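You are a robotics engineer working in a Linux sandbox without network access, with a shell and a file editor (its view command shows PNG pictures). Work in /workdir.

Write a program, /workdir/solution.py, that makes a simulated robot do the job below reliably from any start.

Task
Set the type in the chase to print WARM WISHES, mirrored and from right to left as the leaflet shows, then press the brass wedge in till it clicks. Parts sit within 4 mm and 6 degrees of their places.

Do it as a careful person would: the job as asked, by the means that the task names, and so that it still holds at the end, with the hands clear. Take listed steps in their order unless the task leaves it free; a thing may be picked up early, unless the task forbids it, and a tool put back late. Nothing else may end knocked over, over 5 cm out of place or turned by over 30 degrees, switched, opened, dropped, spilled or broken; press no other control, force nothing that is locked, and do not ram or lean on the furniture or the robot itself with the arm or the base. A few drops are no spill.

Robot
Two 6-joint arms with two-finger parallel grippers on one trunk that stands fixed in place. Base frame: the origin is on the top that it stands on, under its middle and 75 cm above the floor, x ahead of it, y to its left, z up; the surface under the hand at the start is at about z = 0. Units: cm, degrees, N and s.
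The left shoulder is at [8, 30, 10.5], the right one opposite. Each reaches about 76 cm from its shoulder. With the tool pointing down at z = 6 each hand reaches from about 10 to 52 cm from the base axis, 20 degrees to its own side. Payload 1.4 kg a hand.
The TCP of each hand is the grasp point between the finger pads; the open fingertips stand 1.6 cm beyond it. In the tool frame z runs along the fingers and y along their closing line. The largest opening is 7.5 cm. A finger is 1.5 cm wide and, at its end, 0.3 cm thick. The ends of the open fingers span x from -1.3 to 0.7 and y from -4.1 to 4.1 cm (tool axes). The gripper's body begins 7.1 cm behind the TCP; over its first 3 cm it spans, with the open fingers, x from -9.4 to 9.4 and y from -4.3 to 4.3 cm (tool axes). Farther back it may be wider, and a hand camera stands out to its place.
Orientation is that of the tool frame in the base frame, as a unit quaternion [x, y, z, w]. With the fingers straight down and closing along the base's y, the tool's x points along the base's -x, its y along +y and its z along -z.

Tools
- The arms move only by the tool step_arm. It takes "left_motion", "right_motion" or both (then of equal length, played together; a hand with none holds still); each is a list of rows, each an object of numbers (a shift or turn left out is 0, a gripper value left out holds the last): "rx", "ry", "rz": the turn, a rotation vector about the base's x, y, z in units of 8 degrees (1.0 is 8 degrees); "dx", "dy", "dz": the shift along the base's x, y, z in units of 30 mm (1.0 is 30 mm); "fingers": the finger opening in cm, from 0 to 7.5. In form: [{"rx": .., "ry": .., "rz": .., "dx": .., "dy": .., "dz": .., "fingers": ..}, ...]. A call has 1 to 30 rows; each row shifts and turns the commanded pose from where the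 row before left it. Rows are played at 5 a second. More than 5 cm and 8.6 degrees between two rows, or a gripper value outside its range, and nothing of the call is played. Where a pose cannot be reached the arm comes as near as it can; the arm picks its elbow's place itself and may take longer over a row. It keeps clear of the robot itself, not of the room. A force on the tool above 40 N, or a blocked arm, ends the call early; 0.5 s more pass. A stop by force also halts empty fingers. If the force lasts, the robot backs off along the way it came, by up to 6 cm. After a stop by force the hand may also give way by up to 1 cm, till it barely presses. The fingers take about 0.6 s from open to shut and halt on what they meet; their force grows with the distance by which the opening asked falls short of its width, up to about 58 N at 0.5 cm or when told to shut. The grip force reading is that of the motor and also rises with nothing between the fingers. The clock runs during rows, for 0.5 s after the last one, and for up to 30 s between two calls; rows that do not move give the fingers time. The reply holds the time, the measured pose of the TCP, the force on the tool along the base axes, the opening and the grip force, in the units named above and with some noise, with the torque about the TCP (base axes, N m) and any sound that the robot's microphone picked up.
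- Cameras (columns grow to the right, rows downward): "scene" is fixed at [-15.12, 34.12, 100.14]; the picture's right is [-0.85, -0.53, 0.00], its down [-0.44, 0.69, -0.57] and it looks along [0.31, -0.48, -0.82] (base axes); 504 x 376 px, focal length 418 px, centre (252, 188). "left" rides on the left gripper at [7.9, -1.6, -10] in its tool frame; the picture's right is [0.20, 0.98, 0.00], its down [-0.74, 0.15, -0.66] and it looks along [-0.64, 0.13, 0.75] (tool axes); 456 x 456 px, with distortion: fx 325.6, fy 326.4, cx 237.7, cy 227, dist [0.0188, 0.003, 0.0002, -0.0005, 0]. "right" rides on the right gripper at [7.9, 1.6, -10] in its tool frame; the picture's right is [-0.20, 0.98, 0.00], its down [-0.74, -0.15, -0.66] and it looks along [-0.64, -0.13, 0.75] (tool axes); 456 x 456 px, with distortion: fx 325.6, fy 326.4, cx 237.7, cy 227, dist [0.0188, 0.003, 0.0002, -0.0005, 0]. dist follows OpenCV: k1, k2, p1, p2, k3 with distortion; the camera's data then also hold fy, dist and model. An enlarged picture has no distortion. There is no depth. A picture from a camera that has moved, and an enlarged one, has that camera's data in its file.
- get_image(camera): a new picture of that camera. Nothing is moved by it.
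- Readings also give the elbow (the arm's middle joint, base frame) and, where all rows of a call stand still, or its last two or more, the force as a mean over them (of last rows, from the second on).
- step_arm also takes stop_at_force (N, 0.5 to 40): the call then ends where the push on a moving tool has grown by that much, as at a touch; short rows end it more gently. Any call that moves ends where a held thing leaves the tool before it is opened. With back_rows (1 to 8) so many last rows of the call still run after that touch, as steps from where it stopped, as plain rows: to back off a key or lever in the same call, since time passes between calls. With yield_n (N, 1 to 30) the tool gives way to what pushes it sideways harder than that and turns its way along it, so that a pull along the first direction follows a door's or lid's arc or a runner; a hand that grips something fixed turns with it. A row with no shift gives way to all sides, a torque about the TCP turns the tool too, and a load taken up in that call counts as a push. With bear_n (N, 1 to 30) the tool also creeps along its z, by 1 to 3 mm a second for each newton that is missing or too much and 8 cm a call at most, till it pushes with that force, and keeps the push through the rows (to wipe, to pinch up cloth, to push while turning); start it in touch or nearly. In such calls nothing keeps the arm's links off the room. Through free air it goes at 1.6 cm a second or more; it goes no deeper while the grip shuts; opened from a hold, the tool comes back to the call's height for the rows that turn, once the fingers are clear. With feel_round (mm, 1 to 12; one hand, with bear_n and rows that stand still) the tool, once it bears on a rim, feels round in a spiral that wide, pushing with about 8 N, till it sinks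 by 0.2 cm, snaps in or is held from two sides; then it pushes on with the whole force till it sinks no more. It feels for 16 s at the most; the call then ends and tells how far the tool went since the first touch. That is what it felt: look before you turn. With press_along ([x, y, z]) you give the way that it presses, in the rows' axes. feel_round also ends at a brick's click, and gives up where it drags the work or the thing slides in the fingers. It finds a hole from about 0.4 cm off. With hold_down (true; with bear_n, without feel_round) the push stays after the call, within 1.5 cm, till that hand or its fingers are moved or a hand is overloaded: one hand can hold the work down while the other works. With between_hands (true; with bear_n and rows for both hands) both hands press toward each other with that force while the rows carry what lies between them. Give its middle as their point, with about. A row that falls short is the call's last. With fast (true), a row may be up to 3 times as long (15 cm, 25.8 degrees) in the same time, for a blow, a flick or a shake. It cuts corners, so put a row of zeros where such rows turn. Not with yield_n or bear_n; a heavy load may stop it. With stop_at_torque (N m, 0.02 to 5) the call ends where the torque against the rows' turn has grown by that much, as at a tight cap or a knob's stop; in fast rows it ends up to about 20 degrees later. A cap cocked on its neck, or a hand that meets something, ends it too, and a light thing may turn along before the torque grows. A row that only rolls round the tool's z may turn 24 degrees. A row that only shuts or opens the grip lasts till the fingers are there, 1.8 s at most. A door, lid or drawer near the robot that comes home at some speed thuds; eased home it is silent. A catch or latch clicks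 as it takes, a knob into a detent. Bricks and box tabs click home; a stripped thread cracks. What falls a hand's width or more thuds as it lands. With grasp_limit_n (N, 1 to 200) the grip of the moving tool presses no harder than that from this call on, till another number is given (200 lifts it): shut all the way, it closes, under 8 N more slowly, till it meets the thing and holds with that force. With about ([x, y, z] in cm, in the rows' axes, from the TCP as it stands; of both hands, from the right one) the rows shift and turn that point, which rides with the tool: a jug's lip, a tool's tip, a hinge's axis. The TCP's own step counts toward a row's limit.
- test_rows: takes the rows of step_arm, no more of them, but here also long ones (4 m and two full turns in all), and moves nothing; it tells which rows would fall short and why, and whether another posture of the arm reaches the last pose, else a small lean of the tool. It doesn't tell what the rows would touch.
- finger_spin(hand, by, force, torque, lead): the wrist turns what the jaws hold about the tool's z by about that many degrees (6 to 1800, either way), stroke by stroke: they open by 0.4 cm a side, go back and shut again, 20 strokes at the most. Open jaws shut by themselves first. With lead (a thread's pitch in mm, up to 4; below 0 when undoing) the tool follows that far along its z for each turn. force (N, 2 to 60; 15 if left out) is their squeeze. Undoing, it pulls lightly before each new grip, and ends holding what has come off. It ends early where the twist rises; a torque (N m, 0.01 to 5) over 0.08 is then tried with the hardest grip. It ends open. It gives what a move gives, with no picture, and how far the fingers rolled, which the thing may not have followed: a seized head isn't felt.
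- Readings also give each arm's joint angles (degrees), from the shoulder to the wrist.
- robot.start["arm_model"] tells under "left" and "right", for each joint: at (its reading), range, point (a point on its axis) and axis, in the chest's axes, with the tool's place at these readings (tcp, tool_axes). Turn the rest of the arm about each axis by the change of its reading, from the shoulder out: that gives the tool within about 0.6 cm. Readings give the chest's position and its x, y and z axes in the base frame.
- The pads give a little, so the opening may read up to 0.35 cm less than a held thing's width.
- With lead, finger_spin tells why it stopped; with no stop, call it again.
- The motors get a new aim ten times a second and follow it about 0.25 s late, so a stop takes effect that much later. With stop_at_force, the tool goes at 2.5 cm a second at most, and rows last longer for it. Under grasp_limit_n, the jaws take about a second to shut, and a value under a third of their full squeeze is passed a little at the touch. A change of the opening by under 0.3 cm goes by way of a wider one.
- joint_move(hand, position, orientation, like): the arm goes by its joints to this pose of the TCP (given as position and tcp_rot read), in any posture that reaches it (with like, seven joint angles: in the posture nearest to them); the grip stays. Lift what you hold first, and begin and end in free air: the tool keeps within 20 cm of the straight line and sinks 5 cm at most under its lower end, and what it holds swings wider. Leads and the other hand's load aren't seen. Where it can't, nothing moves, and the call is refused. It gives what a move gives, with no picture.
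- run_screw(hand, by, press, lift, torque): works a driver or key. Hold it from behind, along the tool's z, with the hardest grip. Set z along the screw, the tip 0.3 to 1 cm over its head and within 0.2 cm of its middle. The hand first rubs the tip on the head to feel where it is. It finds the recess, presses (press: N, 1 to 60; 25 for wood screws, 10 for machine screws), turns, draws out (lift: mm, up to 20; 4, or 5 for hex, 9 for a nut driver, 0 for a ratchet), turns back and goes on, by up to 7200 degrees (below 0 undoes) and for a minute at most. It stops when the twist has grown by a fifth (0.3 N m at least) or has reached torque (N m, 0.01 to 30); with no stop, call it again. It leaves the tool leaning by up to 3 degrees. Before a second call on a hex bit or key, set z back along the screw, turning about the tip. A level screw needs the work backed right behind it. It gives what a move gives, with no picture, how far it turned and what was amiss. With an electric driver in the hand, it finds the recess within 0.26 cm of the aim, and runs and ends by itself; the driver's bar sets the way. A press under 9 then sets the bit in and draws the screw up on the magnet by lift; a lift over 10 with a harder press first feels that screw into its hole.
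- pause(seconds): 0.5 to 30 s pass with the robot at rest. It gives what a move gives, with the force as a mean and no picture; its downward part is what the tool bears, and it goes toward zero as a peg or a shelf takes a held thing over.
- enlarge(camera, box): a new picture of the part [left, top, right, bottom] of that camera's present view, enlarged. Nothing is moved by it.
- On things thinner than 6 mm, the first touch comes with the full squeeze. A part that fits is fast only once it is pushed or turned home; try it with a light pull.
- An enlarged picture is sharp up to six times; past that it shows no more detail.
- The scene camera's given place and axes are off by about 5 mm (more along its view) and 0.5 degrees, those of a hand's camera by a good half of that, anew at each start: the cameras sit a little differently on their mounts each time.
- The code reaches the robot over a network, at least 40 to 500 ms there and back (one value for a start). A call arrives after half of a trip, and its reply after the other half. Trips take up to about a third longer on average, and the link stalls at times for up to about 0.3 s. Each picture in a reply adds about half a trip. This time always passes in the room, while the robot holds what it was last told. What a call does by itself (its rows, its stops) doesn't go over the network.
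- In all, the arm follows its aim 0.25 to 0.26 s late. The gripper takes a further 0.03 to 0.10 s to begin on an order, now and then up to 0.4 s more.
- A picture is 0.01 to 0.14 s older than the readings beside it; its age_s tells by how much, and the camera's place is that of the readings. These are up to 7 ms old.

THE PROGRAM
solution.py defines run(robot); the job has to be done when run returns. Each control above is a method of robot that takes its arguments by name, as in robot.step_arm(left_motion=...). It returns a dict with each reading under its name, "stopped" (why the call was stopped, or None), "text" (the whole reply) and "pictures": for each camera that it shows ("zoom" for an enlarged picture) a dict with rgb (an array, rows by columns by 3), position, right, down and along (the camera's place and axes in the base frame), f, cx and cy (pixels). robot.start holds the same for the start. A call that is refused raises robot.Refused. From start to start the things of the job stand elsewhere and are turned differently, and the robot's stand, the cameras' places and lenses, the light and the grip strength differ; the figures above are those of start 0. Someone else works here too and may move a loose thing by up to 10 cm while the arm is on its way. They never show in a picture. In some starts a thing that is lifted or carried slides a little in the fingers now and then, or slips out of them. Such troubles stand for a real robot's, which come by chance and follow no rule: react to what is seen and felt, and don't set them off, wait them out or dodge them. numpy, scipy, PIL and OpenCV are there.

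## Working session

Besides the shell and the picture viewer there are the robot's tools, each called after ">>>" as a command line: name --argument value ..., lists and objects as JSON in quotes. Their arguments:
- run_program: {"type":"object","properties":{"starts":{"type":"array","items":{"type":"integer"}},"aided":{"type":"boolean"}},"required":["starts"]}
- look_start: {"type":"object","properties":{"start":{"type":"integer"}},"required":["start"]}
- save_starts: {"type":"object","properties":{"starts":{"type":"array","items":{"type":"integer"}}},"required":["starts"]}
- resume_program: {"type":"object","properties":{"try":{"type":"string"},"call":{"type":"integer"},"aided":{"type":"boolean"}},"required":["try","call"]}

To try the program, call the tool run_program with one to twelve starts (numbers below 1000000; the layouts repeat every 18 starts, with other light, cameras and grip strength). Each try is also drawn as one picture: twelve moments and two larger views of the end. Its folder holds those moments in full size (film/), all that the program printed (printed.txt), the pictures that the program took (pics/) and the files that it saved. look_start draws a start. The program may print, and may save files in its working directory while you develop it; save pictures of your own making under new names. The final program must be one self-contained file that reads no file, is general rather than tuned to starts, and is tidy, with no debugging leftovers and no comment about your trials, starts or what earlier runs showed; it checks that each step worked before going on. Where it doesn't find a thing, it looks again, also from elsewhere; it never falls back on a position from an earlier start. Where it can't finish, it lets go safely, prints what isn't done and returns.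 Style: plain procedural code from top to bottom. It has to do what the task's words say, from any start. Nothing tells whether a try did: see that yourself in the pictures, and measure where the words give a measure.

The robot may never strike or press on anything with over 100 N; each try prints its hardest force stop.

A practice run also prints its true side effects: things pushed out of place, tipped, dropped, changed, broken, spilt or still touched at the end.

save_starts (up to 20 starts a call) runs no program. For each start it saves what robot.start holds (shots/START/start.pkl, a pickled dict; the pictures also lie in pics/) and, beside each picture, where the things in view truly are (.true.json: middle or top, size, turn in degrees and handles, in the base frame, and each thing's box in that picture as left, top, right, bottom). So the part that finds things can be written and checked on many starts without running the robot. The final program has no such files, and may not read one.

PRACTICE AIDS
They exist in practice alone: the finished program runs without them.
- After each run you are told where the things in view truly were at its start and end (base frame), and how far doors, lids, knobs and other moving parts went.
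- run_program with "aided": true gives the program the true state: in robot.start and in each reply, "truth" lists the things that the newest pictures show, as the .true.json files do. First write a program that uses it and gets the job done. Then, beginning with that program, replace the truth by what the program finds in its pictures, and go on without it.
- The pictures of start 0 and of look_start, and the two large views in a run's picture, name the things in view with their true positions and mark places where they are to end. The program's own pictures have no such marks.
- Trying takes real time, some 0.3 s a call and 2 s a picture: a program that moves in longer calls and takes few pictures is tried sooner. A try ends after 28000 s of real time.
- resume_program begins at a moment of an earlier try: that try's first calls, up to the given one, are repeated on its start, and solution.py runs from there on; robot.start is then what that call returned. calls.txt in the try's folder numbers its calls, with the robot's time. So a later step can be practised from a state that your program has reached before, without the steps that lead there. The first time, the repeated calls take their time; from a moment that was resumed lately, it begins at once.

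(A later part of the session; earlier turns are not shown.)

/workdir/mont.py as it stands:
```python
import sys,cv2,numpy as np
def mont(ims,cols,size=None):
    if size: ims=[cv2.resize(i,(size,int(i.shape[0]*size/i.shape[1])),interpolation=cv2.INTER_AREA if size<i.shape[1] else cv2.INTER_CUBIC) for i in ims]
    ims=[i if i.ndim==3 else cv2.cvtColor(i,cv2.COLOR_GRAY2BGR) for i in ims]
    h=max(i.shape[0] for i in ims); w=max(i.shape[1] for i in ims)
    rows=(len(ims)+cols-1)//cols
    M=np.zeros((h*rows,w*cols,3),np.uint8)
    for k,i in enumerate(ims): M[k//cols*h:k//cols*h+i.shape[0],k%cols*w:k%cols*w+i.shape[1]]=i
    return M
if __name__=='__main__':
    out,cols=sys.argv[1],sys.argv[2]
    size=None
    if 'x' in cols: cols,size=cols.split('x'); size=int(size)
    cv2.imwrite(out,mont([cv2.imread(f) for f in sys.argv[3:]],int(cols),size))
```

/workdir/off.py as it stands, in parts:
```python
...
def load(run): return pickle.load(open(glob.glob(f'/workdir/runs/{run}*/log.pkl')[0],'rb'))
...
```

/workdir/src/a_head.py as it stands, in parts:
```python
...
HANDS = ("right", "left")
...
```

```bash
cd /workdir && cat src/e_know.py src/f_plan.py
```

```text
# ---------------------------------------------------------------- what is known of the table

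def new_job(robot):
    """All that the program knows. The line holds the kinds and poses, in the chase's frame, of the blocks set."""
    job = {"robot": robot, "now": robot.start, "wood tones": {}, "sightings": [], "things": [], "chase": None,
           "shunned": []}
    job.update({name: np.zeros(CORE.shape, bool) for name in ("table", "wood", "searched")})
    job.update({hand: arm_from(robot.start, hand) for hand in HANDS})
    set_line(job, [])
    measure_room(job)
    return job


def place_of(thing):
    return middle_of(thing["kind"], thing["pose"])


def apart(first, second):
    return np.linalg.norm((first - second)[..., :2], axis=-1)


def over_chase(job, points, margin=0.0):
    if job["chase"] is None:
        return np.zeros(np.shape(points)[:-1], bool)
    return (np.abs(carry(inverse(job["chase"]["pose"]), points)[..., :2]) < np.add(PLATE, margin)).all(-1)


def measure_room(job):
    """Whatever large area has not been seen to be table counts as a wall."""
    unseen = ~(job["table"] | CORE | over_chase(job, CELLS, 1.5))
    tall = cv2.morphologyEx(unseen.astype(np.uint8), cv2.MORPH_OPEN, np.ones((int(8 / PITCH) + 1,) * 2))
    job["room"] = PITCH * (cv2.distanceTransform(1 - tall, cv2.DIST_L2, 5) - cv2.distanceTransform(tall, cv2.DIST_L2, 5))


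def is_calibrated(job, camera):
    return camera == "scene" or any(seen["camera"] == camera for seen in job["sightings"])


def chart(job, view):
    """Enter in the map the wood and the trays that a picture shows, short of their far borders."""
    sight = table_in_sight(view, slant=64 if view["camera"] == "scene" else 55)
    wood, tray = (sample(view, layer, CELLS) > 0.6 for layer in ("wood", "tray"))
    beyond = sum(sample(view, layer, CELLS + 0.7 * Z) for layer in ("wood", "tray")) > 0.6
    table = cv2.morphologyEx(((wood | tray) & beyond & sight).astype(np.uint8), cv2.MORPH_OPEN, np.ones((3, 3)))
    labels = cv2.connectedComponents(table)[1]
    joined = np.isin(labels, labels[(job["table"] | CORE) & (table > 0)])
    job["table"] |= joined
    job["wood"] |= joined & wood
    measure_room(job)


def record(job, found, before=None):
    """Turn a fit into a thing. Near sights of upright things are kept to learn the arms' errors from."""
    view = found["view"]
    thing = {key: found[key] for key in ("kind", "pose", "score")}
    thing.update({key: view[key] for key in ("camera", "joints", "read")})
    thing.update(local=inverse(view["pose"]) @ found["pose"], scale=scale_at(view, found["pose"][:3, 3]),
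                 sure=found["sure"] if "sure" in found else is_sure(found), before=before, sides=[], shunned=0)
    if view["camera"] != "scene" and thing["sure"] and tilt(thing["pose"]) < 12 and (
            found["sight"] > 0.45 if thing["kind"] == CHASE else thing["scale"] > 15):
        job["sightings"].append(thing)
    return thing


def sighted_poses(job, things):
    cameras = np.array([thing["read"] for thing in things])
    for hand in HANDS:
        own = [index for index, thing in enumerate(things) if thing["camera"] == hand]
        if own:
            joints = np.array([things[index]["joints"] for index in own])
            cameras[own] = placed_camera(job, {"camera": hand, "read": cameras[own], "joints": joints})
    return cameras @ np.array([thing["local"] for thing in things])


def calibrate(job, hand):
    """Find the errors of the joint readings with which things stand level on the table and stay where they were."""
    arm, seen = job[hand], [thing for thing in job["sightings"] if thing["camera"] == hand][-60:]
    if not seen:
        return
    earlier = [thing["before"] or thing for thing in seen]
    cm, degrees = np.array([(0.15 + 4 / thing["scale"], 0.6 if thing["kind"] == CHASE else 0.5 + 30 / thing["scale"])
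                            for thing in seen]).T
    earlier_cm = np.array([1.5 if thing["camera"] == "scene" else 0.15 + 4 / thing["scale"] for thing in earlier])

    def misses(slack):
        arm["slack"] = slack
        poses, before = sighted_poses(job, seen), sighted_poses(job, earlier)
        turned = np.degrees(np.cross(before[:, :3, 0], poses[:, :3, 0])[:, 2])
        return np.r_[slack / [1.2, 1.5, 1.5, 2, 2, 3], (poses[:, 2, 3] - 0.1) / (cm + 0.1), turned / (degrees + 0.5),
                     (np.degrees(poses[:, :2, 2]).T / degrees).ravel(),
                     ((poses - before)[:, :3, 3].T / np.hypot(cm, earlier_cm)).ravel()]

    arm["slack"] = least_squares(misses, arm["slack"], loss="soft_l1", max_nfev=12).x
    for thing in job["things"] + [job["chase"]]:
        if thing and thing["camera"] == hand:
            thing["pose"] = sighted_poses(job, [thing])[0]


def calibrate_lens(job, hand):
    """Find where the camera sits on the hand, from the open fingertips in its picture."""
    view = look(job, hand)
    view.update(pose=job[hand]["given_lens"], clear=np.ones_like(view["clear"]))
    found = fit(view, FINGERS, np.eye(4), np.full(6, 0.3))
    if found and found["body"] > 0.72:
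        job[hand]["lens"] = inverse(found["pose"]) @ job[hand]["given_lens"]
        return True
    return False


def set_line(job, line):
    job["line"] = line
    SHAPES[CHASE] = filled_chase(line)


def sight_chase(job, view, reach, load=()):
    """Find the chase again, within reach of where it was. Returns whether it is there."""
    old = job["chase"]["pose"]
    starts, spread = [old], np.repeat([min(reach, 0.45), min(2.5 * reach, 1.3)], 3)
    if reach > 0.5:
        turns = old @ spin(Z, np.arange(-3 * reach, 3.1 * reach, 1.5))
        starts += [pose for _, _, pose in guesses(view, {CHASE: turns}, carry(old, 1.3 * Z), reach, 0.25)[:3]]
    others = [(pose, low - 0.15, high + 0.25) for pose, low, high in load]
    fits = filter(None, [fit(view, CHASE, pose, spread, pose[:3, :3], others, 0.07) for pose in starts])
    found = max(fits, key=lambda item: item["score"] - 1.5 * apart(item["pose"][:3, 3], old[:3, 3]), default=None)
    say("   chase", reach, f2(found), found and difference(inverse(old) @ found["pose"], np.eye(4)))
    if found is None or found["body"] < 0.52 or found["sight"] < 0.12:
        return False
    job["chase"] = record(job, {**found, "sure": True}, job["chase"])
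    return True


def in_line(job, points, margin):
    """Which points are at the blocks already set, or at the brass inlay."""
    if job["chase"] is None:
        return np.zeros(np.shape(points)[:-1], bool)
    local = carry(inverse(job["chase"]["pose"]), points)
    end = min([pose[0, 3] - WIDTH[kind] / 2 for kind, pose in job["line"]], default=np.inf)
    along = (local[..., 0] > end) | (local[..., 0] < INLAY + 0.5)
    return along & (np.abs(local[..., 1]) < CHANNEL[1] + margin) & over_chase(job, points)


def inherit(job, found):
    """Take a fit for the known thing of its kind that is nearest, if it has not been moved."""
    twins = [thing for thing in job["things"] if thing["kind"] == found["kind"] and thing["sure"]]
    known = min(twins, key=lambda thing: apart(place_of(thing), place_of(found)), default=None)
    if known is None or apart(place_of(known), place_of(found)) > 3.5:
        return None
    turned = Rotation.from_matrix((inverse(known["pose"]) @ found["pose"])[:3, :3]).as_rotvec(degrees=True)
    if found["kind"] in (*"I*ONSH", WEDGE) and abs(turned[2]) > 160:
        if found["kind"] in "SH" and known["scale"] < 25:
            return None
        found["pose"] = found["pose"] @ spin(Z, 180)
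    return known if np.linalg.norm(difference(known["pose"], found["pose"])[3:]) < 15 else None


def notice(job, view):
    """Bring the map and the things up to date with a picture."""
    read_colours(job, view)
    if is_calibrated(job, view["camera"]):
        chart(job, view)
    if job["chase"] and job["chase"]["sure"]:
        if (table_in_sight(view, slant=50) & over_chase(job, CELLS)).sum() * PITCH ** 2 > 110 and view["camera"] != "scene":
            sight_chase(job, view, 3)
    else:
        for found in filter(None, (find_chase(view, spot, 9) for spot in grey_spots(view))):
            job["chase"] = record(job, found)
            break
    scales = view["f"] / np.linalg.norm(CELLS - eye_of(view), axis=-1)
    sight = table_in_sight(view, CELLS + 1.5 * Z, 62) & (scales > 6)
    where = sight & (job["room"] > -6) & (CELLS[..., 0] > -8) & ~in_line(job, CELLS, 0.6)
    tan, fresh = view["tan"].copy(), []
    for _ in range(20):
        spot = next_spot(view, tan, where)
        if spot is None:
            break
        found = recognise(view, spot)
        if found and (is_sure(found) or found["body"] > 0.66 and found["tan"] > 0.6):
            tan[silhouette(view, found["kind"], found["pose"], 0.4)] = 0
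            if not in_line(job, place_of(found), 0.2) and all(apart(place_of(found), place_of(new)) > 1 for new in fresh):
                fresh.append(record(job, found, inherit(job, found)))
        cv2.circle(tan, project(view, spot).astype(int).tolist(), int(1.3 * scale_at(view, spot)), 0, -1)
    plain = cv2.erode((sight & table_in_sight(view, slant=55)).astype(np.uint8), np.ones((int(4 / PITCH) + 1,) * 2)) > 0
    job["searched"] |= plain
    any_tan = cv2.GaussianBlur(sample(view, "tan", CELLS + 1.5 * Z), (0, 0), 1.2 / PITCH) > 0.1
    for old in list(job["things"]):
        place = place_of(old)
        near = [new for new in fresh if new["before"] is old or apart(place_of(new), place) < 1.6
                or new["kind"] == old["kind"] and apart(place_of(new), place) < 3.5]
        if any(new["sure"] or not old["sure"] for new in near) or on_map(plain & ~any_tan, place):
            job["things"] = [thing for thing in job["things"] if thing is not old]
            for new in near:
                new["sides"], new["shunned"] = old["sides"], old["shunned"]
        else:
            fresh = [new for new in fresh if not any(new is other for other in near)]
    job["things"] += fresh


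def survey(job):
    """Go over the table with the scene camera."""
    whole = look(job, "scene")
    notice(job, whole)
    for x, y in product((12, 42), (-20, -52, 12, 40)):
        point = np.array([x, y, 0.0])
        if (table_in_sight(whole) & (apart(CELLS, point) < 15) & (job["room"] > 0)).sum() > 150:
            notice(job, look(job, "scene", point, 38))


def inspect(job, point, hands=HANDS, distance=20.0, span=16.0, **wishes):
    """Look at a point with a hand's camera. Returns the hand, or None if neither can."""
    hand = aim(job, hands, point, distance, **wishes)
    if hand:
        known = is_calibrated(job, hand)
        view = look(job, hand, point, span)
        notice(job, view)
        calibrate(job, hand)
        if is_calibrated(job, hand) and not known:
            chart(job, {**view, "pose": placed_camera(job, view)})
    return hand


def search(job, near):
    """Look at one more part of the table that has not been searched, near a point if possible."""
    reach = np.minimum(*(apart(CELLS, job[hand]["points"][0]) for hand in HANDS))
    left = ~job["searched"] & (reach > 5) & (reach < 60) & (CELLS[..., 0] > -5) & (job["room"] > -5)
    worth = cv2.GaussianBlur((left * np.where(job["room"] > 0, 1, 0.4)).astype(np.float32), (0, 0), 3 / PITCH)
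    worth *= left / (1 + apart(CELLS, near) / 15)
    if worth.max() < 0.02:
        return False
    point = CELLS[np.unravel_index(worth.argmax(), worth.shape)]
    inspect(job, point, distance=27, span=60, slant=22)
    job["searched"] |= apart(CELLS, point) < 4
    return True


# ---------------------------------------------------------------- choosing grips and places

FACES = np.array([np.eye(4), spin(Y, 90), spin(Y, -90), spin(X, 90), spin(X, -90), spin(X, 180)])
TURNS_TO_GO = (0, 1, 1, 1, 1, 2)
LEANS = (0, 14, -12, 26, -24, 36, -31, 43)
HOVER, SPREAD = 6.0, 1.7


def face_of(pose):
    """Which of the six ways to lie is nearest to a pose; 0 is upright."""
    return int(np.argmax(FACES[:, 2, :3] @ pose[2, :3]))


def levelled(kind, pose):
    """A thing's pose without the small tilt and depth that are only errors of sight."""
    up = pose[:3, :3] @ FACES[face_of(pose), 2, :3]
    if up[2] < np.cos(np.radians(9)):
        return pose
    turn = offset(np.r_[0, 0, 0, np.degrees(np.cross(up, Z))]) @ pose
    flat = resting(kind, turn, middle_of(kind, pose))
    return raised(flat, max(0.0, (middle_of(kind, pose) - middle_of(kind, flat))[2]))


def grips_on(kind, face):
    """The ways to grip a thing that lies on a face.

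    A grip for the line closes across the block's depth, stays above the rails and off the block before it.
    """
    grips = []
    for quarter, lean in product(range(4), LEANS):
        stand = resting(kind, spin(Z, 90 * quarter) @ FACES[face], np.zeros(3))
        long, thick, high = np.abs(stand[:3, :3]) @ np.minimum(SHAPES[kind]["size"], WEDGE_TOP if kind == WEDGE else [9, 9, BODY])
        tool = spin(Y, 180 - lean)
        finger = carry(tool, FINGER_EDGE)[:, ::2]
        tip = high - 0.85 if face == 0 else max(0.3, high / 2 - 0.5)
        place = np.array([0, tip - finger[:, 1].min()])
        pad = cv2.intersectConvexConvex(np.float32(finger + place), np.float32(ring(9, high, 0)[:, :2]))[1][:, 0]
        place[0] = -(pad[:, 0].mean() if face == 0 else finger[1:4:2, 0].mean())
        for_line = face == 0 and quarter % 2 == 0
        if for_line and kind != WEDGE:
            place[0] -= stand[0, 0] * max(0, ((pad[:, 0] + place[0]) * stand[0, 0]).max() - long / 2 + 0.1)
        area = cv2.intersectConvexConvex(np.float32(finger + place), np.float32(ring(long / 2, high, 0)[:, :2]))[0]
        if area > 0.4:
            tool = shift(place[0], 0, place[1]) @ tool
            flipped = face_of(spin(Y, 90 * np.sign(lean)) @ stand) if abs(lean) > 30 else face
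            grips.append({"kind": kind, "in_hand": inverse(tool) @ stand, "width": thick, "lean": lean, "face": face,
                          "flipped": flipped if TURNS_TO_GO[flipped] < TURNS_TO_GO[face] else None,
                          "for_line": for_line, "cost": abs(lean) / 20 + 4 * max(0, 1 - area)})
    return grips


def obstacles(job, point, but=None):
    """The boxes of all that lies near a point."""
    things = [(thing["kind"], thing["pose"]) for thing in job["things"] if thing is not but]
    things = [(kind, levelled(kind, pose)) for kind, pose in things if apart(pose[:3, 3], point).min() < 18]
    return [box for kind, pose in things + [(CHASE, job["chase"]["pose"])] for box in boxes_of(kind, pose)]


def reach_cost(job, hand, tools, width, boxes, lift=0.0):
    """How awkward it is to bring the hand down to each of these poses; infinite where it cannot be done."""
    arm, cost = job[hand], np.full(len(tools), np.inf)
    gaps = table_gap(job, hand, raised(tools, lift), width, boxes)
    good = np.flatnonzero((gaps > 0.02) & (carry(tools, FINGER_EDGE)[..., 2].min(1) > 0.15)
                          & (apart(tools[:, :3, 3], arm["points"][0]) < 68))
    cost[good] = 2 * np.clip(0.6 - gaps[good], 0, 1)
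    for height in (0, HOVER):
        if len(good):
            joints, spare = joints_for(arm, raised(tools[good], height))
            room = room_gap(job, hand, joints, width, other_arm=False)
            cost[good] += np.clip(14 - spare, 0, 14) / 6 + np.clip(3 - room, 0, 3) ** 2 / 4
            cost[good[(spare < 3) | (room < 0.2)]] = np.inf
            good = good[np.isfinite(cost[good])]
    for shunned_hand, tool in job["shunned"]:
        alike = (np.abs(tools[:, :3, 3] - tool[:3, 3]).max(1) < 2) & (np.abs(tools - tool)[:, :3, :3].max((1, 2)) < 0.15)
        cost[alike] += 5 * (shunned_hand == hand)
    return cost


def line_end(job):
    """Where the line would end if it were tight."""
    return CHANNEL[0] - sum(WIDTH[kind] for kind, _ in job["line"])


def slots_for(job, kind):
    """Where the next part goes, in the chase's frame; the wedge may go either way round."""
    slot = shift(line_end(job) - WIDTH[kind] / 2 - EASE[len(job["line"])], 0, FLOOR)
    return [slot, slot @ spin(Z, 180)] if kind == WEDGE else [slot]


def entry_of(kind, slot):
    """Where a part goes down between the rails: clear of the part before it and of the far end."""
    behind = slot[0, 3] - WIDTH[kind] / 2 + CHANNEL[0]
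    return slot if kind == WEDGE else shift(-min(1.2, behind / 2)) @ slot


def line_grips(job, kind):
    """The grips with which a part can be set into its slot, each with its hand, its slot and its cost."""
    grips = []
    for hand, slot in product(HANDS, slots_for(job, kind)):
        options = [grip for grip in grips_on(kind, 0) if grip["for_line"]]
        poses = job["chase"]["pose"] @ entry_of(kind, slot)
        tools = np.array([poses @ inverse(grip["in_hand"]) for grip in options])
        costs = reach_cost(job, hand, tools, DEPTH + 0.8, obstacles(job, poses[:3, 3]), 0.35)
        grips += [{**grip, "hand": hand, "slot": slot, "cost": grip["cost"] + cost}
                  for grip, cost in zip(options, costs) if cost < np.inf]
    if kind in "I*":
        grips += [{**grip, "in_hand": grip["in_hand"] @ spin(Z, 180), "slot": grip["slot"] @ spin(Z, 180)} for grip in grips]
    return grips


def any_grips(kind, face):
    return [{**grip, "hand": hand} for hand in HANDS for grip in grips_on(kind, face)]


def grip_costs(job, grips, poses, boxes):
    """For each grip and each pose of the thing, the cost of holding it so."""
    return np.array([grip["cost"] + reach_cost(job, grip["hand"], poses @ inverse(grip["in_hand"]), grip["width"] + SPREAD, boxes)
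                     for grip in grips]).reshape(len(grips), len(poses))


def free_spots(job, near):
    """Points on bare wood with room around them, the ones nearest to a point first."""
    bare = cv2.distanceTransform(job["wood"].astype(np.uint8), cv2.DIST_L2, 5) * PITCH
    free = (bare > 2.5) & (job["room"] > 8) & ~over_chase(job, CELLS, 4.5)
    for thing in job["things"]:
        free &= apart(CELLS, place_of(thing)) > 6.5
    reach = [apart(CELLS, job[hand]["points"][0]) for hand in HANDS]
    cost = apart(CELLS, near) + 2 * np.abs(np.minimum(*reach) - 31) + np.clip(np.maximum(*reach) - 45, 0, 12)
    cost[~free] = np.inf
    spots = []
    while len(spots) < 12 and cost.min() < np.inf:
        spots.append(CELLS[np.unravel_index(cost.argmin(), cost.shape)])
        cost[apart(CELLS, spots[-1]) < 5] = np.inf
    return np.array(spots)


def plan_move(job, thing, wanted=True):
    """The next move for a thing as (grip, pose to put it down in), or None. The pose is None for the line.

    A wanted thing that cannot go into the line at once is put where it lies better, and turned toward upright.
    """
    kind = thing["kind"]
    pose, place = levelled(kind, thing["pose"]), place_of(thing)
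    face, boxes = face_of(pose), obstacles(job, place, thing)
    to_line = line_grips(job, kind) if wanted else []
    if face == 0 and to_line:
        costs = grip_costs(job, to_line, pose[None], boxes)[:, 0]
        if costs.min() < 9:
            return to_line[costs.argmin()], None
    grips = any_grips(kind, face)
    costs = grip_costs(job, grips, pose[None], boxes)[:, 0]
    spots = free_spots(job, (place + job["chase"]["pose"][:3, 3]) / 2)
    if not len(spots):
        return None
    spots = np.repeat(spots, 12, axis=0)
    turns, boxes = spin(Z, np.arange(len(spots)) * 30.0), obstacles(job, spots, thing)
    onward, best = {}, (np.inf, None)
    for rank, index in enumerate(np.argsort(costs)[:np.isfinite(costs).sum()]):
        grip = grips[index]
        ends = [(face, 0)] * (rank < 8) + [(grip["flipped"], short) for short in (0, 7, 13, 19) if grip["flipped"] is not None]
        for end, short in ends:
            if end not in onward:
                useful = to_line if end == 0 else [item for item in any_grips(kind, end) if item["flipped"] is not None]
                later = grip_costs(job, useful, resting(kind, turns @ FACES[end], spots), boxes)
                onward[end] = 25 * TURNS_TO_GO[end] + later.min(0, initial=15)
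            lag = spin(grip["in_hand"][1, :3], -short * np.sign(grip["lean"]))
            puts = resting(kind, turns @ FACES[end] @ lag, spots)
            total = (costs[index] + short / 3 + onward[end] + np.arange(len(spots)) / 150
                     + grip_costs(job, [grip], puts, boxes)[0])
            if total.min() < best[0]:
                best = total.min(), (grip, puts[total.argmin()])
    return best[1]
```

```bash
cd /workdir && cat src/g_work.py src/dev.py prog.py; cat sm.sh mk.sh
```

```text
# ---------------------------------------------------------------- handling the parts

def forget(job, thing):
    job["things"] = [other for other in job["things"] if other is not thing]


def rise(job, hand, height=HOVER):
    move(job, hand, raised(true_pose(job, hand), height), pace=1.0)


def is_holding(job, hand):
    held = job[hand]["held"]
    return held is not None and -0.4 < opening(job, hand) - held["width"] < 0.15


def load_of(job, hand):
    return true_pose(job, hand) @ job[hand]["held"]["in_hand"]


def hover(job, hand, tool, fingers=None):
    """Bring the hand above a pose. A pose that it cannot get to is shunned from then on."""
    make_way(job, hand, tool[:3, 3])
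    if travel(job, hand, raised(tool, HOVER), fingers) and can_reach(job, hand, tool):
        return True
    say("   hover failed", difference(raised(tool, HOVER), true_pose(job, hand)))
    job["shunned"].append((hand, tool))
    return False


def sight_thing(job, hand, thing, cm):
    """Find a thing again in the hand's picture, within cm of where it was. Returns it anew, or None."""
    place = place_of(thing)
    view = look(job, hand, place, 10 + 4 * cm)
    read_colours(job, view)
    found = refit(view, thing["kind"], thing["pose"], cm, 1.5 * cm, 4, obstacles(job, place, thing))
    say("   sight", thing["kind"], f2(found, ("sight", "body", "ink", "like", "score", "tan", "brass")), found and difference(found["pose"], thing["pose"]))
    if found is None or found["body"] < 0.55 or found["tan"] < 0.35:
        return None
    forget(job, thing)
    job["things"].append({**record(job, found, thing), **{key: thing[key] for key in ("sure", "sides")}})
    calibrate(job, hand)
    return job["things"][-1]


def pick(job, thing, grip):
    """Take a thing off the table. Returns whether the hand holds it."""
    hand, to_tool = grip["hand"], inverse(grip["in_hand"])
    if not hover(job, hand, levelled(thing["kind"], thing["pose"]) @ to_tool, grip["width"] + SPREAD):
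        return False
    for cm, height in ((0.6, 3.0), (0.25, 0.0)):
        thing = sight_thing(job, hand, thing, cm)
        if thing is None:
            rise(job, hand, max(0.0, 9 - true_pose(job, hand)[2, 3]))
            return False
        tool = thing["pose"] @ to_tool
        move(job, hand, raised(tool, height + 0.3), pace=0.8)
        settle(job, hand, raised(tool, height), 0.4 if height else 0.15, 1.5)
    say("   at", difference(tool, true_pose(job, hand)))
    if is_at(job, hand, tool, 0.5, 4):
        set_fingers(job, hand, 0)
        job[hand]["held"] = dict(grip)
    say("   closed", opening(job, hand), job["now"][hand + "_grasp_force"])
    if not is_holding(job, hand):
        job["shunned"].append((hand, tool))
        release(job, hand, grip["width"] + SPREAD)
        return False
    forget(job, thing)
    rise(job, hand)
    return True


def release(job, hand, width):
    set_fingers(job, hand, width)
    job[hand]["held"] = None
    rise(job, hand)
    set_fingers(job, hand, WIDE_OPEN)


def sight_load(job, hand, view):
    """Find how the load sits between the fingers. Returns whether it is there."""
    held, tool = job[hand]["held"], tool_in(job, view)
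    view = {**view, "clear": clear_of_robot(job, view, [np.sign(job[hand]["lens"][1, 3])])}
    fits = [fit(view, held["kind"], tool @ held["in_hand"], np.array([cm, 0.08, cm, 1.2, degrees, 1.2]), tool[:3, :3])
            for cm, degrees in ((0.15, 3), (0.6, 15))]
    found = max(filter(None, fits), key=lambda item: item["score"], default=None)
    say("   load", f2(found), found and difference(inverse(tool) @ found["pose"], held["in_hand"]), opening(job, hand))
    if found is None or found["body"] < 0.5:
        return False
    held["in_hand"] = inverse(tool) @ found["pose"]
    return True


def sight_work(job, hand, span, reach):
    """Look at the load and at the chase around it. Returns whether both are there."""
    view = look(job, hand, load_of(job, hand)[:3, 3], span)
    return (is_holding(job, hand) and sight_load(job, hand, view)
            and sight_chase(job, view, reach, boxes_of(job[hand]["held"]["kind"], load_of(job, hand))))


def load_in_chase(job, hand):
    return inverse(job["chase"]["pose"]) @ load_of(job, hand)


def tool_for(job, hand, pose):
    """The tool's pose that puts the load into a pose in the chase's frame."""
    return job["chase"]["pose"] @ pose @ inverse(job[hand]["held"]["in_hand"])


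def steer(job, hand, goal, within, tries=4):
    """Bring the load within these distances, along the chase's axes, of a pose. Returns whether it is there.

    Along an axis with no limit the load is left to the rails.
    """
    for turn in range(tries + 1):
        miss = difference(goal, load_in_chase(job, hand))
        say("      steer", -miss, np.round(job["now"][hand + "_ft_force"]))
        if (np.abs(miss[:3]) < within).all() and np.abs(miss[3:]).max() < 1.5:
            return True
        aim_at = shift(*-miss[:3] * np.isinf(within)) @ goal
        if turn == tries or move(job, hand, tool_for(job, hand, aim_at), pace=0.6):
            return False


def lead(job, hand, poses):
    """Command the load along poses in the chase's frame, wherever it is now: the soft arm gives way to the rails."""
    tools = [tool_for(job, hand, pose) for pose in poses]
    play(job, hand, [difference(b, a) / 3 for a, b in zip(tools, tools[1:]) for _ in range(3)])


def rolled(entry, side, across, edge, roll=ROLL):
    """A part's pose with its lower edge on that side so high above the floor, and its foot so far off toward it."""
    height = edge + DEPTH / 2 * np.sin(np.radians(roll))
    return shift(entry[0, 3], side * across, FLOOR + height) @ spin(X, -side * roll) @ frame(entry[:3, :3])


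def tilt_in(job, hand, entry, side, dip):
    """Dip one lower edge of the load between the rails, lay its side against a rail and level it as it goes down."""
    rail = RAIL_TOP - FLOOR
    steer(job, hand, rolled(entry, side, -0.45, rail + 1.7), (0.4, 0.4, 0.4), 2)
    if not (sight_work(job, hand, 20, 0.25) and steer(job, hand, rolled(entry, side, -0.45, rail + 0.35), (0.25, 0.2, 0.2), 3)):
        return False
    dipped = rolled(entry, side, -0.45, rail - dip)
    steer(job, hand, dipped, (0.4, 0.3, 0.1), 2)
    stalled = max(0.0, (load_in_chase(job, hand) - dipped)[2, 3] - 0.12)
    lead(job, hand, [raised(dipped, -2 * stalled), rolled(entry, side, 0.7, rail - dip)])
    say("      swept", difference(load_in_chase(job, hand), entry), np.round(job["now"][hand + "_ft_force"]))
    lead(job, hand, [rolled(entry, side, *way) for way in ((0.7, rail - dip), (0.7, 0.3, ROLL / 2), (0, 0.35, 0))])
    say("      led", difference(load_in_chase(job, hand), entry), np.round(job["now"][hand + "_ft_force"]))
    return sight_work(job, hand, 20, 0.25) and load_in_chase(job, hand)[2, 3] < RAIL_TOP - 0.35


def look_over(job, hand, entry):
    """Hover where the end of the line, or of the channel, shows in front of the load, and look."""
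    tool, chase = tool_for(job, hand, entry), job["chase"]["pose"]
    mark = line_end(job) + 1.5 if entry[0, 3] > -6.5 else -RAILS[0]
    back = mark - 3 * np.sign(tool[:3, 0] @ chase[:3, 0]) - entry[0, 3]
    make_way(job, hand, tool[:3, 3])
    for share in (1, 0.5, 0):
        if travel(job, hand, raised(tool_for(job, hand, shift(share * back) @ entry), HOVER)):
            return sight_work(job, hand, 40, 2)
    return False


def set_in_line(job, hand):
    """Put the load between the rails and slide it up to the line. Returns whether it was let go there."""
    held = job[hand]["held"]
    kind, slot = held["kind"], held["slot"]
    entry = entry_of(kind, slot)
    if not look_over(job, hand, entry):
        return False
    calibrate(job, hand)
    spare = joints_for(job[hand], [tool_for(job, hand, rolled(entry, side, 0, 1)) for side in (1, -1)])[1]
    side, dip = (1, -1)[np.argmax(np.minimum(spare, 12) + (np.arange(2) == len(job["line"]) % 2))], 0.3
    say("   side", side, spare)
    move(job, hand, tool_for(job, hand, raised(entry, 4.0)))
    for _ in range(3):
        if tilt_in(job, hand, entry, side, dip):
            break
        say("   MISSED", load_in_chase(job, hand)[:3, 3] - entry[:3, 3])
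        if not is_holding(job, hand):
            return False
        dip += 0.12 * np.sign(side * load_in_chase(job, hand)[1, 3])
        rise(job, hand, 3.0)
    else:
        rise(job, hand, 3.5)
        return False
    for _ in range(3):
        steer(job, hand, shift(-0.03, 0, 0.3) @ slot, (0.07, np.inf, 0.2), 3)
        sight_work(job, hand, 22, 0.2)
        if load_in_chase(job, hand)[0, 3] > slot[0, 3] - 0.12:
            break
    say("      final", difference(load_in_chase(job, hand), slot), np.round(job["now"][hand + "_ft_force"]))
    lead(job, hand, [slot, raised(slot, FLOOR - load_in_chase(job, hand)[2, 3])])
    release(job, hand, DEPTH + 1.0)
    return True


def put_down(job, hand, pose):
    held = job[hand]["held"]
    if not hover(job, hand, pose @ inverse(held["in_hand"])):
        return False
    sight_load(job, hand, look(job, hand, load_of(job, hand)[:3, 3], 12))
    tool = pose @ inverse(held["in_hand"])
    move(job, hand, raised(tool, 0.6), pace=0.8)
    settle(job, hand, tool, 0.1, 1.5, 2)
    say("   put", difference(tool, true_pose(job, hand)), np.round(job["now"][hand + "_ft_force"]))
    release(job, hand, held["width"] + SPREAD)
    notice(job, look(job, hand, pose[:3, 3], 14))
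    return True


# ======== development only
import pickle, time, traceback, sys
np.set_printoptions(precision=2, suppress=True, linewidth=200)
LOG = []
OUT = open('out.txt', 'w')
def say(*a): print(*a, file=OUT, flush=True)
class Spy:
    def __init__(s, r): s.r = r; s.start = r.start; s.Refused = r.Refused; s.n = 0; s.last = r.start; s.truth = r.start.get('truth')
    def __getattr__(s, name):
        def call(**k):
            out = getattr(s.r, name)(**k); s.n += 1
            if out.get('pictures'): s.truth = out.get('truth')
            if 'clock' in out and 'right_position' in out: s.last = out
            LOG.append(dict(n=s.n, call=name, args=k, out=out, read={a: b for a, b in s.last.items() if a != 'pictures'}))
            if out.get('stopped') or name != 'test_rows' and any(w in out['text'] for w in ('reach', 'sound', 'short')):
                say('   #', s.n, name, out.get('stopped'), [l for l in out['text'].split('\n') if any(w in l for w in ('reach', 'sound', 'short'))])
            return out
        return call
def dump(robot, **k): pickle.dump(dict(start=robot.start, log=LOG, fits=FITS, lines=LINES, **k), open('log.pkl', 'wb'))
def truth(job, name=None):
    t = job['robot'].truth or []
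    t = t['things'] if isinstance(t, dict) else t
    return [x for x in t if name is None or name in x['name']]
def kind_of(name):
    if name.startswith('letter'): return name.split()[1].upper()
    return {'snowflake block':'*','brass wedge':WEDGE,'type chase':CHASE}.get(name)
def true_line(job):
    c = truth(job, 'chase')
    if not c: return 'no truth'
    c = c[0]; inv = inverse(shift(*c['centre']) @ spin(Z, c['yaw']) @ shift(z=-0.9)); out = f"chase {c['centre']} {c['yaw']}: "
    for x in truth(job):
        p = carry(inv, np.array(x['centre'])); k = kind_of(x['name'])
        if k and k != CHASE and abs(p[0]) < 13 and abs(p[1]) < 4: out += f" {k}({p[0]:.1f},{p[1]:.1f},{p[2]:.1f},y{(x['yaw']-c['yaw']+180)%360-180:.0f},t{x['tilt']})"
    return out
FITS = []
_fit = fit
def fit(view, kind, pose, spread, axes=np.eye(3), others=(), faint=0.04):
    r = _fit(view, kind, pose, spread, axes, others, faint)
    if sys._getframe(1).f_code.co_name.startswith('sight') or sys._getframe(2).f_code.co_name.startswith('sight'):
        inv = inverse(view['pose'])
        FITS.append(dict(n=max(l['n'] for l in LOG if l['out'].get('pictures')), kind=kind, cam=view['pose'], prior=pose, spread=spread, axes=axes, others=others, res=r and {k: v for k, v in r.items() if k != 'view'}))
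    return r
def f2(found, keys=('sight','body','ink','score')): return found and ' '.join('%s %.2f' % (k, found[k]) for k in keys)
_set_line = set_line
LINES = []
def set_line(job, line): LINES.append((len(LOG), line)); _set_line(job, line)
def run(robot):
    robot=Spy(robot); t0=time.time(); job=new_job(robot)
    try:
        say([calibrate_lens(job,h) for h in HANDS])
        survey(job)
        say('chase',job['chase'] and job['chase']['pose'][:3,3], ''.join(t['kind'][0] if t['sure'] else '?' for t in job['things']),time.time()-t0)
        inspect(job,job['chase']['pose'][:3,3],distance=30,span=45)
        for kind in [*LINE,WEDGE]:
            for attempt in range(12):
                c=[t for t in job['things'] if t['kind']==kind and t['sure']]
                if not c: say('no',kind); search(job,job['chase']['pose'][:3,3]); continue
                t=max(c,key=lambda t:t['score'])
                if t['camera']=='scene':
                    inspect(job,place_of(t)); continue
                grip,put=plan_move(job,t); h=grip['hand']; say('=====',kind,robot.n,h,grip['lean'],'camera side',np.sign(grip['in_hand'][0,0]),put is None or put[:2,3],time.time()-t0)
                if not pick(job,t,grip): say('pick failed'); inspect(job,place_of(t)); continue
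                if put is None:
                    if not set_in_line(job,h): raise Stuck('set')
                    set_line(job,job['line']+[(kind,grip['slot'])]); sight_chase(job,look(job,h),0.4)
                    say('TRUE',true_line(job)); break
                put_down(job,h,put)
            else: raise Stuck('find')
    except Exception: say(traceback.format_exc()); print('CRASH')
    dump(robot,job={k:v for k,v in job.items() if k not in('robot',)}); print(time.time()-t0)
for d in runs/$1*; do echo $d; grep -E "=====|MISSED|TRUE|failed|#|Stuck|Error|^no" $d/out.txt | cut -c1-380 | awk '/TRUE/{l=$0;next}{print substr($0,1,140)}END{print l}'; done
cat src/[a-z]_*.py src/dev.py prog.py > solution.py; python -c "import ast;ast.parse(open('solution.py').read())"
```

```bash
cd /workdir && tail -22 runs/015_start15/out.txt | cut -c1-200; cat ov.py | head -30
```

```text
   load sight 0.79 body 0.68 ink 0.77 score 5.41 [ 0.09  0.03 -0.12 -0.13 -0.35  0.35] 2.51
   chase 0.2 sight 0.55 body 0.61 ink 0.64 score 12.88 [ 0.27 -0.07  0.1  -0.08 -1.27 -0.39]
      steer [-0.15  0.02 -0.16 -0.76  1.81 -0.05] [-2.  0. -1.]
      steer [-0.13  0.05 -0.05  0.01  0.58  0.28] [1. 0. 0.]
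      steer [-0.08  0.03 -0.04  0.02  0.42 -0.04] [ 1.  1. -1.]
      steer [-0.1   0.01 -0.04 -0.14  0.09  0.13] [-3. -2. -1.]
   load sight 0.79 body 0.66 ink 0.71 score 4.69 [ 0.14  0.04 -0.18 -0.    0.26 -0.22] 2.51
   chase 0.2 sight 0.53 body 0.65 ink 0.72 score 17.73 [-0.04 -0.06 -0.08  0.06 -0.41  0.15]
      final [ 0.07  0.01  0.47 -0.2   0.24  0.2 ] [-3. -2. -1.]
   chase 0.4 sight 1.00 body 0.76 ink 0.70 score 70.50 [-0.02  0.06  0.01 -0.24  0.11  0.1 ]
TRUE chase [27.9, -12.3, 0.9] -88.0:  W(9.8,-0.1,2.0,y-1,t0) A(7.5,-0.1,2.0,y0,t0)
===== R 79 left 26 camera side -1.0 True 113.25694346427917
   sight R sight 1.00 body 0.84 ink 0.59 like 0.82 score 7.86 tan 0.78 brass 0.00 [ 0.37  0.32  0.38 -0.39 -1.34  0.38]
   sight R sight 1.00 body 0.92 ink 0.46 like 0.75 score 8.19 tan 0.80 brass 0.00 [-0.05 -0.05  0.09  0.06 -0.96  0.54]
   at [ 0.08 -0.05  0.04  0.18  0.22 -0.22]
   closed 2.51 51.6
Traceback (most recent call last):
  File "solution.py", line 1597, in run
    if not set_in_line(job,h): raise Stuck('set')
                               ^^^^^^^^^^^^^^^^^^
<run_path>.Stuck: set

from off import *
d=load(sys.argv[1]); job=job_of(d['start']); L={l['n']:l for l in d['log']}
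for h in HANDS: job[h]=d['job'][h]
ns=sorted({f['n'] for f in d['fits']})
if len(sys.argv)<3: print([(n,''.join(sorted({f['kind'][0] for f in d['fits'] if f['n']==n}))) for n in ns]); sys.exit()
ims=[]; k=float(sys.argv[4]) if len(sys.argv)>4 else 1
for n in eval(sys.argv[2]):
    set_line(job,[l for m,l in d['lines'] if m<n][-1]); v=view_in(job,L[n]); im=bright(v['rgb'],k); F=[f for f in d['fits'] if f['n']==n and f['res']]
    for kind in {f['kind'] for f in F}:
        f=max([f for f in F if f['kind']==kind],key=lambda f:f['res']['score']); v['pose']=f['cam']
        draw(im,v if kind==CHASE else {**v,'clear':np.ones_like(v['clear'])},kind,f['res']['pose'],(255,0,0) if kind==CHASE else (0,255,0),k,f['others'])
    cv2.putText(im,str(n),(3,24),0,.9,(255,255,0),2); ims.append(im)
show(ims,int(sys.argv[3]))
```

```bash
cd /workdir && cat > t27.py <<'E'
from off import *
d=load(sys.argv[1])
for l in d['log'][int(sys.argv[2]):]:
    o=l['out']; r=l['read']
    print(l['n'],l['call'],[ (k,len(v)) for k,v in l['args'].items() if 'motion' in k], o.get('stopped'), [ (np.round(r[h+'_position'],1).tolist(), r[h+'_gripper_width']) for h in HANDS])
E
python t27.py 015_start15 84; ls runs/015_start15 runs/015_start15/film
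```

```text
85 step_arm [('left_motion', 4)] None [([27.8, -19.1, 9.6], 7.49), ([43.2, 13.1, 3.8], 4.29)]
86 step_arm [('left_motion', 1)] None [([27.8, -19.1, 9.6], 7.49), ([43.0, 13.2, 3.1], 4.29)]
87 step_arm [('left_motion', 3)] None [([27.8, -19.1, 9.6], 7.49), ([43.0, 13.2, 3.1], 2.51)]
88 step_arm [('left_motion', 7)] None [([27.8, -19.1, 9.6], 7.49), ([42.9, 13.3, 8.4], 2.51)]
89 step_arm [('right_motion', 16)] None [([32.7, -29.2, 13.0], 7.49), ([42.9, 13.3, 8.5], 2.51)]
90 step_arm [('left_motion', 17)] None [([32.6, -29.8, 13.0], 7.45), ([29.3, -19.5, 11.6], 2.51)]
91 step_arm [('left_motion', 2)] None [([32.4, -30.6, 13.1], 7.43), ([29.2, -20.2, 11.3], 2.51)]
92 step_arm [('left_motion', 2)] None [([31.9, -31.0, 12.6], 7.42), ([28.7, -20.5, 10.8], 2.51)]
93 step_arm [('left_motion', 1)] None [([31.8, -31.2, 12.6], 7.42), ([28.6, -20.7, 10.6], 2.51)]
94 step_arm [('left_motion', 3)] None [([32.1, -29.8, 12.5], 7.49), ([24.3, -16.5, 5.5], 2.51)]
runs/015_start15:
calls.txt
film
film.png
log.pkl
out.txt
pics
printed.txt
solution.py

runs/015_start15/film:
00_0s.png
01_15s.png
02_21s.png
03_33s.png
04_46s.png
05_57s.png
06_64s.png
07_76s.png
08_87s.png
09_101s.png
10_107s.png
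11_116s.png
```

View /workdir/runs/015_start15/film/11_116s.png

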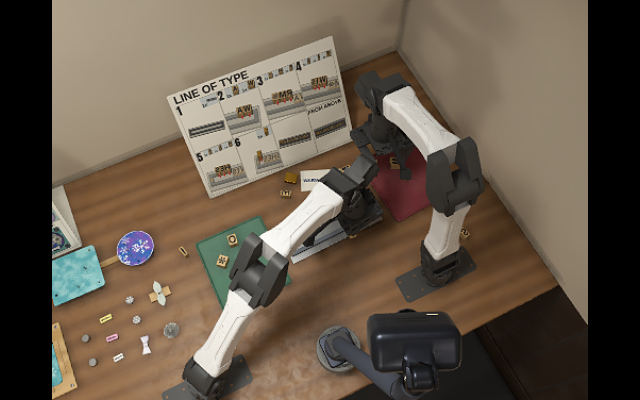

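```bash
cd /workdir && python - <<'E'
import pickle,numpy as np
d=pickle.load(open('runs/015_start15/log.pkl','rb'))
for l in d['log'][88:]:
    print(l['n'],l['out']['text'][:420].replace('\n',' | '))
    print(l['out']['left_joint angles'],l['out']['right_joint angles'],l['out']['left_ft_force'],l['out']['right_ft_force'])
E
```

```text
89 clock: 106.9 | left_position: [42.94, 13.28, 8.47] | left_tcp_rot: [0.298, 0.924, -0.057, 0.232] | left_ft_force: [0.1, 0.2, -2.0] | left_torque: [-0.04, 0.02, -0.03] | left_gripper_width: 2.51 | left_grasp_force: 50.9 | left_joint angles: [24.1, 14.2, 0.0, 99.4, 39.0, 86.5, -10.8] | left_elbow: [13.66, 26.42, 36.08] | right_position: [32.66, -29.22, 12.99] | right_tcp_rot: [-0.025, 0.999, 0.015, 0.015] | right_ft_force: [-6.7, -0.1, -3.9
[24.1, 14.2, 0.0, 99.4, 39.0, 86.5, -10.8] [0.9, 6.8, 0.0, 96.0, 75.5, 88.2, -2.0] [0.1, 0.2, -2.0] [-6.7, -0.1, -3.9]
90 clock: 111.2 | left_position: [29.34, -19.49, 11.58] | left_tcp_rot: [0.687, 0.682, -0.155, 0.196] | left_ft_force: [5.7, -2.9, 4.6] | left_torque: [-0.34, 0.13, 0.06] | left_gripper_width: 2.51 | left_grasp_force: 50.9 | left_joint angles: [63.8, 55.3, 0.0, 26.9, 70.4, 80.7, -24.3] | left_elbow: [16.42, 8.5, 25.49] | right_position: [32.56, -29.84, 13.05] | right_tcp_rot: [-0.024, 1.0, 0.0, 0.012] | right_ft_force: [-3.4, -1.6, -1.9] | rig
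[63.8, 55.3, 0.0, 26.9, 70.4, 80.7, -24.3] [0.6, 6.8, 0.0, 95.9, 75.8, 89.9, -2.2] [5.7, -2.9, 4.6] [-3.4, -1.6, -1.9]
91 clock: 112.2 | left_position: [29.16, -20.18, 11.33] | left_tcp_rot: [0.691, 0.676, -0.158, 0.202] | left_ft_force: [5.2, -0.6, 7.2] | left_torque: [-0.54, 0.15, 0.21] | left_gripper_width: 2.51 | left_grasp_force: 51.1 | left_joint angles: [64.3, 56.1, 0.0, 26.2, 69.4, 80.6, -24.6] | left_elbow: [16.49, 8.38, 25.41] | right_position: [32.38, -30.56, 13.06] | right_tcp_rot: [-0.027, 1.0, -0.014, 0.008] | right_ft_force: [-3.3, -3.4, -1.8]
[64.3, 56.1, 0.0, 26.2, 69.4, 80.6, -24.6] [0.3, 6.8, 0.0, 96.0, 76.2, 91.6, -2.8] [5.2, -0.6, 7.2] [-3.3, -3.4, -1.8]
92 clock: 113.3 | left_position: [28.67, -20.5, 10.77] | left_tcp_rot: [0.697, 0.672, -0.159, 0.194] | left_ft_force: [0.0, 10.8, 5.1] | left_torque: [-0.78, 0.03, 0.39] | left_gripper_width: 2.51 | left_grasp_force: 51.4 | left_joint angles: [64.8, 58.6, 0.0, 22.4, 71.5, 80.2, -24.9] | left_elbow: [16.78, 7.71, 24.1] | right_position: [31.92, -31.04, 12.65] | right_tcp_rot: [-0.028, 0.999, -0.019, -0.004] | right_ft_force: [-5.9, -4.6, -9.6
[64.8, 58.6, 0.0, 22.4, 71.5, 80.2, -24.9] [-0.2, 7.0, 0.0, 96.9, 76.4, 92.3, -3.5] [0.0, 10.8, 5.1] [-5.9, -4.6, -9.6]
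93 clock: 114.2 | left_position: [28.58, -20.71, 10.58] | left_tcp_rot: [0.699, 0.668, -0.162, 0.195] | left_ft_force: [0.5, 12.4, 6.0] | left_torque: [-0.96, 0.06, 0.37] | left_gripper_width: 2.51 | left_grasp_force: 50.5 | left_joint angles: [64.8, 57.8, 0.0, 24.6, 69.9, 79.8, -25.3] | left_elbow: [16.28, 8.1, 24.65] | right_position: [31.85, -31.2, 12.59] | right_tcp_rot: [-0.029, 0.999, -0.025, -0.007] | right_ft_force: [-5.0, -4.1, -5.6
[64.8, 57.8, 0.0, 24.6, 69.9, 79.8, -25.3] [-0.3, 7.2, 0.0, 96.9, 76.6, 92.9, -3.6] [0.5, 12.4, 6.0] [-5.0, -4.1, -5.6]
94 clock: 115.5 | left_position: [24.33, -16.52, 5.47] | left_tcp_rot: [0.729, 0.656, -0.168, 0.099] | left_ft_force: [-2.1, 4.9, -1.7] | left_torque: [-0.02, -0.08, 0.06] | left_gripper_width: 2.51 | left_grasp_force: 51.3 | left_joint angles: [66.0, 47.3, 0.0, 53.8, 61.7, 75.3, -27.9] | left_elbow: [14.79, 10.45, 28.21] | right_position: [32.06, -29.79, 12.52] | right_tcp_rot: [-0.023, 1.0, 0.011, -0.002] | right_ft_force: [-2.3, -1.9, -3.
[66.0, 47.3, 0.0, 53.8, 61.7, 75.3, -27.9] [0.1, 7.3, 0.0, 96.8, 76.2, 88.7, -2.6] [-2.1, 4.9, -1.7] [-2.3, -1.9, -3.4]
```

```bash
cd /workdir && grep -n -B9 -A1 MISSED runs/015_start17/out.txt | cut -c1-150 | head -48
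```

```text
14-   closed 2.5 55.9
15-   load sight 0.73 body 0.85 ink 0.73 score 7.97 [-0.74  0.01 -0.05  0.27  3.52  0.12] 2.5
16-   chase 2 sight 0.19 body 0.75 ink 0.00 score 7.41 [-0.14  2.34 -0.41 -0.21  0.38 -1.79]
17-   side -1 [ 8.93 27.46]
18-      steer [  0.24  -0.22   1.29 -14.51  -0.07  -0.33] [0. 0. 1.]
19-      steer [ 0.01 -0.2  -0.43 -0.88 -0.09 -0.14] [3. 1. 1.]
20-      steer [-0.05 -0.13 -0.02  0.15 -0.18  0.08] [ 2.  2. -0.]
21-   load sight 0.74 body 0.81 ink 0.66 score 6.46 [-0.02 -0.02  0.06  0.12  0.82  0.41] 2.5
22-   chase 0.25 sight 0.25 body 0.50 ink 0.00 score 0.07 [ 0.   -0.46  0.51  0.13  0.06  0.52]
23:   MISSED [-0.02  0.31  2.95]
24-      steer [-0.05 -0.14  2.83  0.15  0.75  0.01] [ 1. -1. -2.]
25-      steer [-0.11  0.06  0.54  0.39  0.49 -0.02] [1. 0. 1.]
26-      steer [ 0.08  0.14 -0.02  0.09 -0.26 -0.14] [0. 1. 0.]
27-   load sight 0.77 body 0.75 ink 0.66 score 5.83 [ 0.   -0.   -0.02  0.17 -0.35  0.08] 2.5
28-   chase 0.25 sight 0.25 body 0.47 ink 0.00 score -1.81 [ 0.   -0.47  0.43  0.12  0.14  0.63]
29:   MISSED [0.07 0.58 3.03]
30-      steer [ 0.17  0.02  2.42 -0.58 -0.53 -0.43] [ 0.  0. -1.]
--
222-      steer [-0.01 -0.29  1.03 -0.63 -0.21  0.08] [0. 1. 3.]
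223-      steer [-0.12 -0.04  0.22  0.4   0.31  0.22] [ 1. -4.  0.]
224-      steer [ 0.03  0.07 -0.1   0.17  0.25  0.1 ] [-0. -1.  2.]
225-      steer [0.03 0.07 0.55 0.17 0.25 0.1 ] [-0. -1.  2.]
226-      steer [ 0.02 -0.04  0.01 -0.1   0.05 -0.29] [ 0. -2.  1.]
227-      swept [-0.05 -0.22  1.26 15.58 -0.39 -0.06] [1. 2. 0.]
228-      led [ 0.05 -0.36  0.83  0.03 -0.64 -0.66] [-2. -5. -1.]
229-   load sight 0.82 body 0.83 ink 0.69 score 8.17 [ 0.01 -0.01 -0.01 -0.05 -0.   -0.05] 2.5
230-   chase 0.25 sight 0.57 body 0.67 ink 0.60 score 17.97 [ 0.22 -0.11  0.05 -0.47 -0.55 -0.46]
231:   MISSED [-0.15 -0.27  0.81]
232-      steer [ -0.17  -0.63   0.01 -15.    -0.51  -0.08] [-1. -1. -1.]
```

```bash
cd /workdir && python ov.py 015_start17 | cut -c1-200
```

```text
[(17, 'W'), (19, 'W'), (28, 'W'), (39, 'W'), (41, 'W'), (50, 'Wc'), (54, 'Wc'), (58, 'Wc'), (62, 'Wc'), (68, 'Wc'), (72, 'Wc'), (76, 'Wc'), (80, 'Wc'), (85, 'c'), (90, 'A'), (92, 'A'), (99, 'Ac'), (10
```

```bash
cd /workdir && python ov.py 015_start17 "[50,54,62]" 3 1
```

```text
(no output)
```

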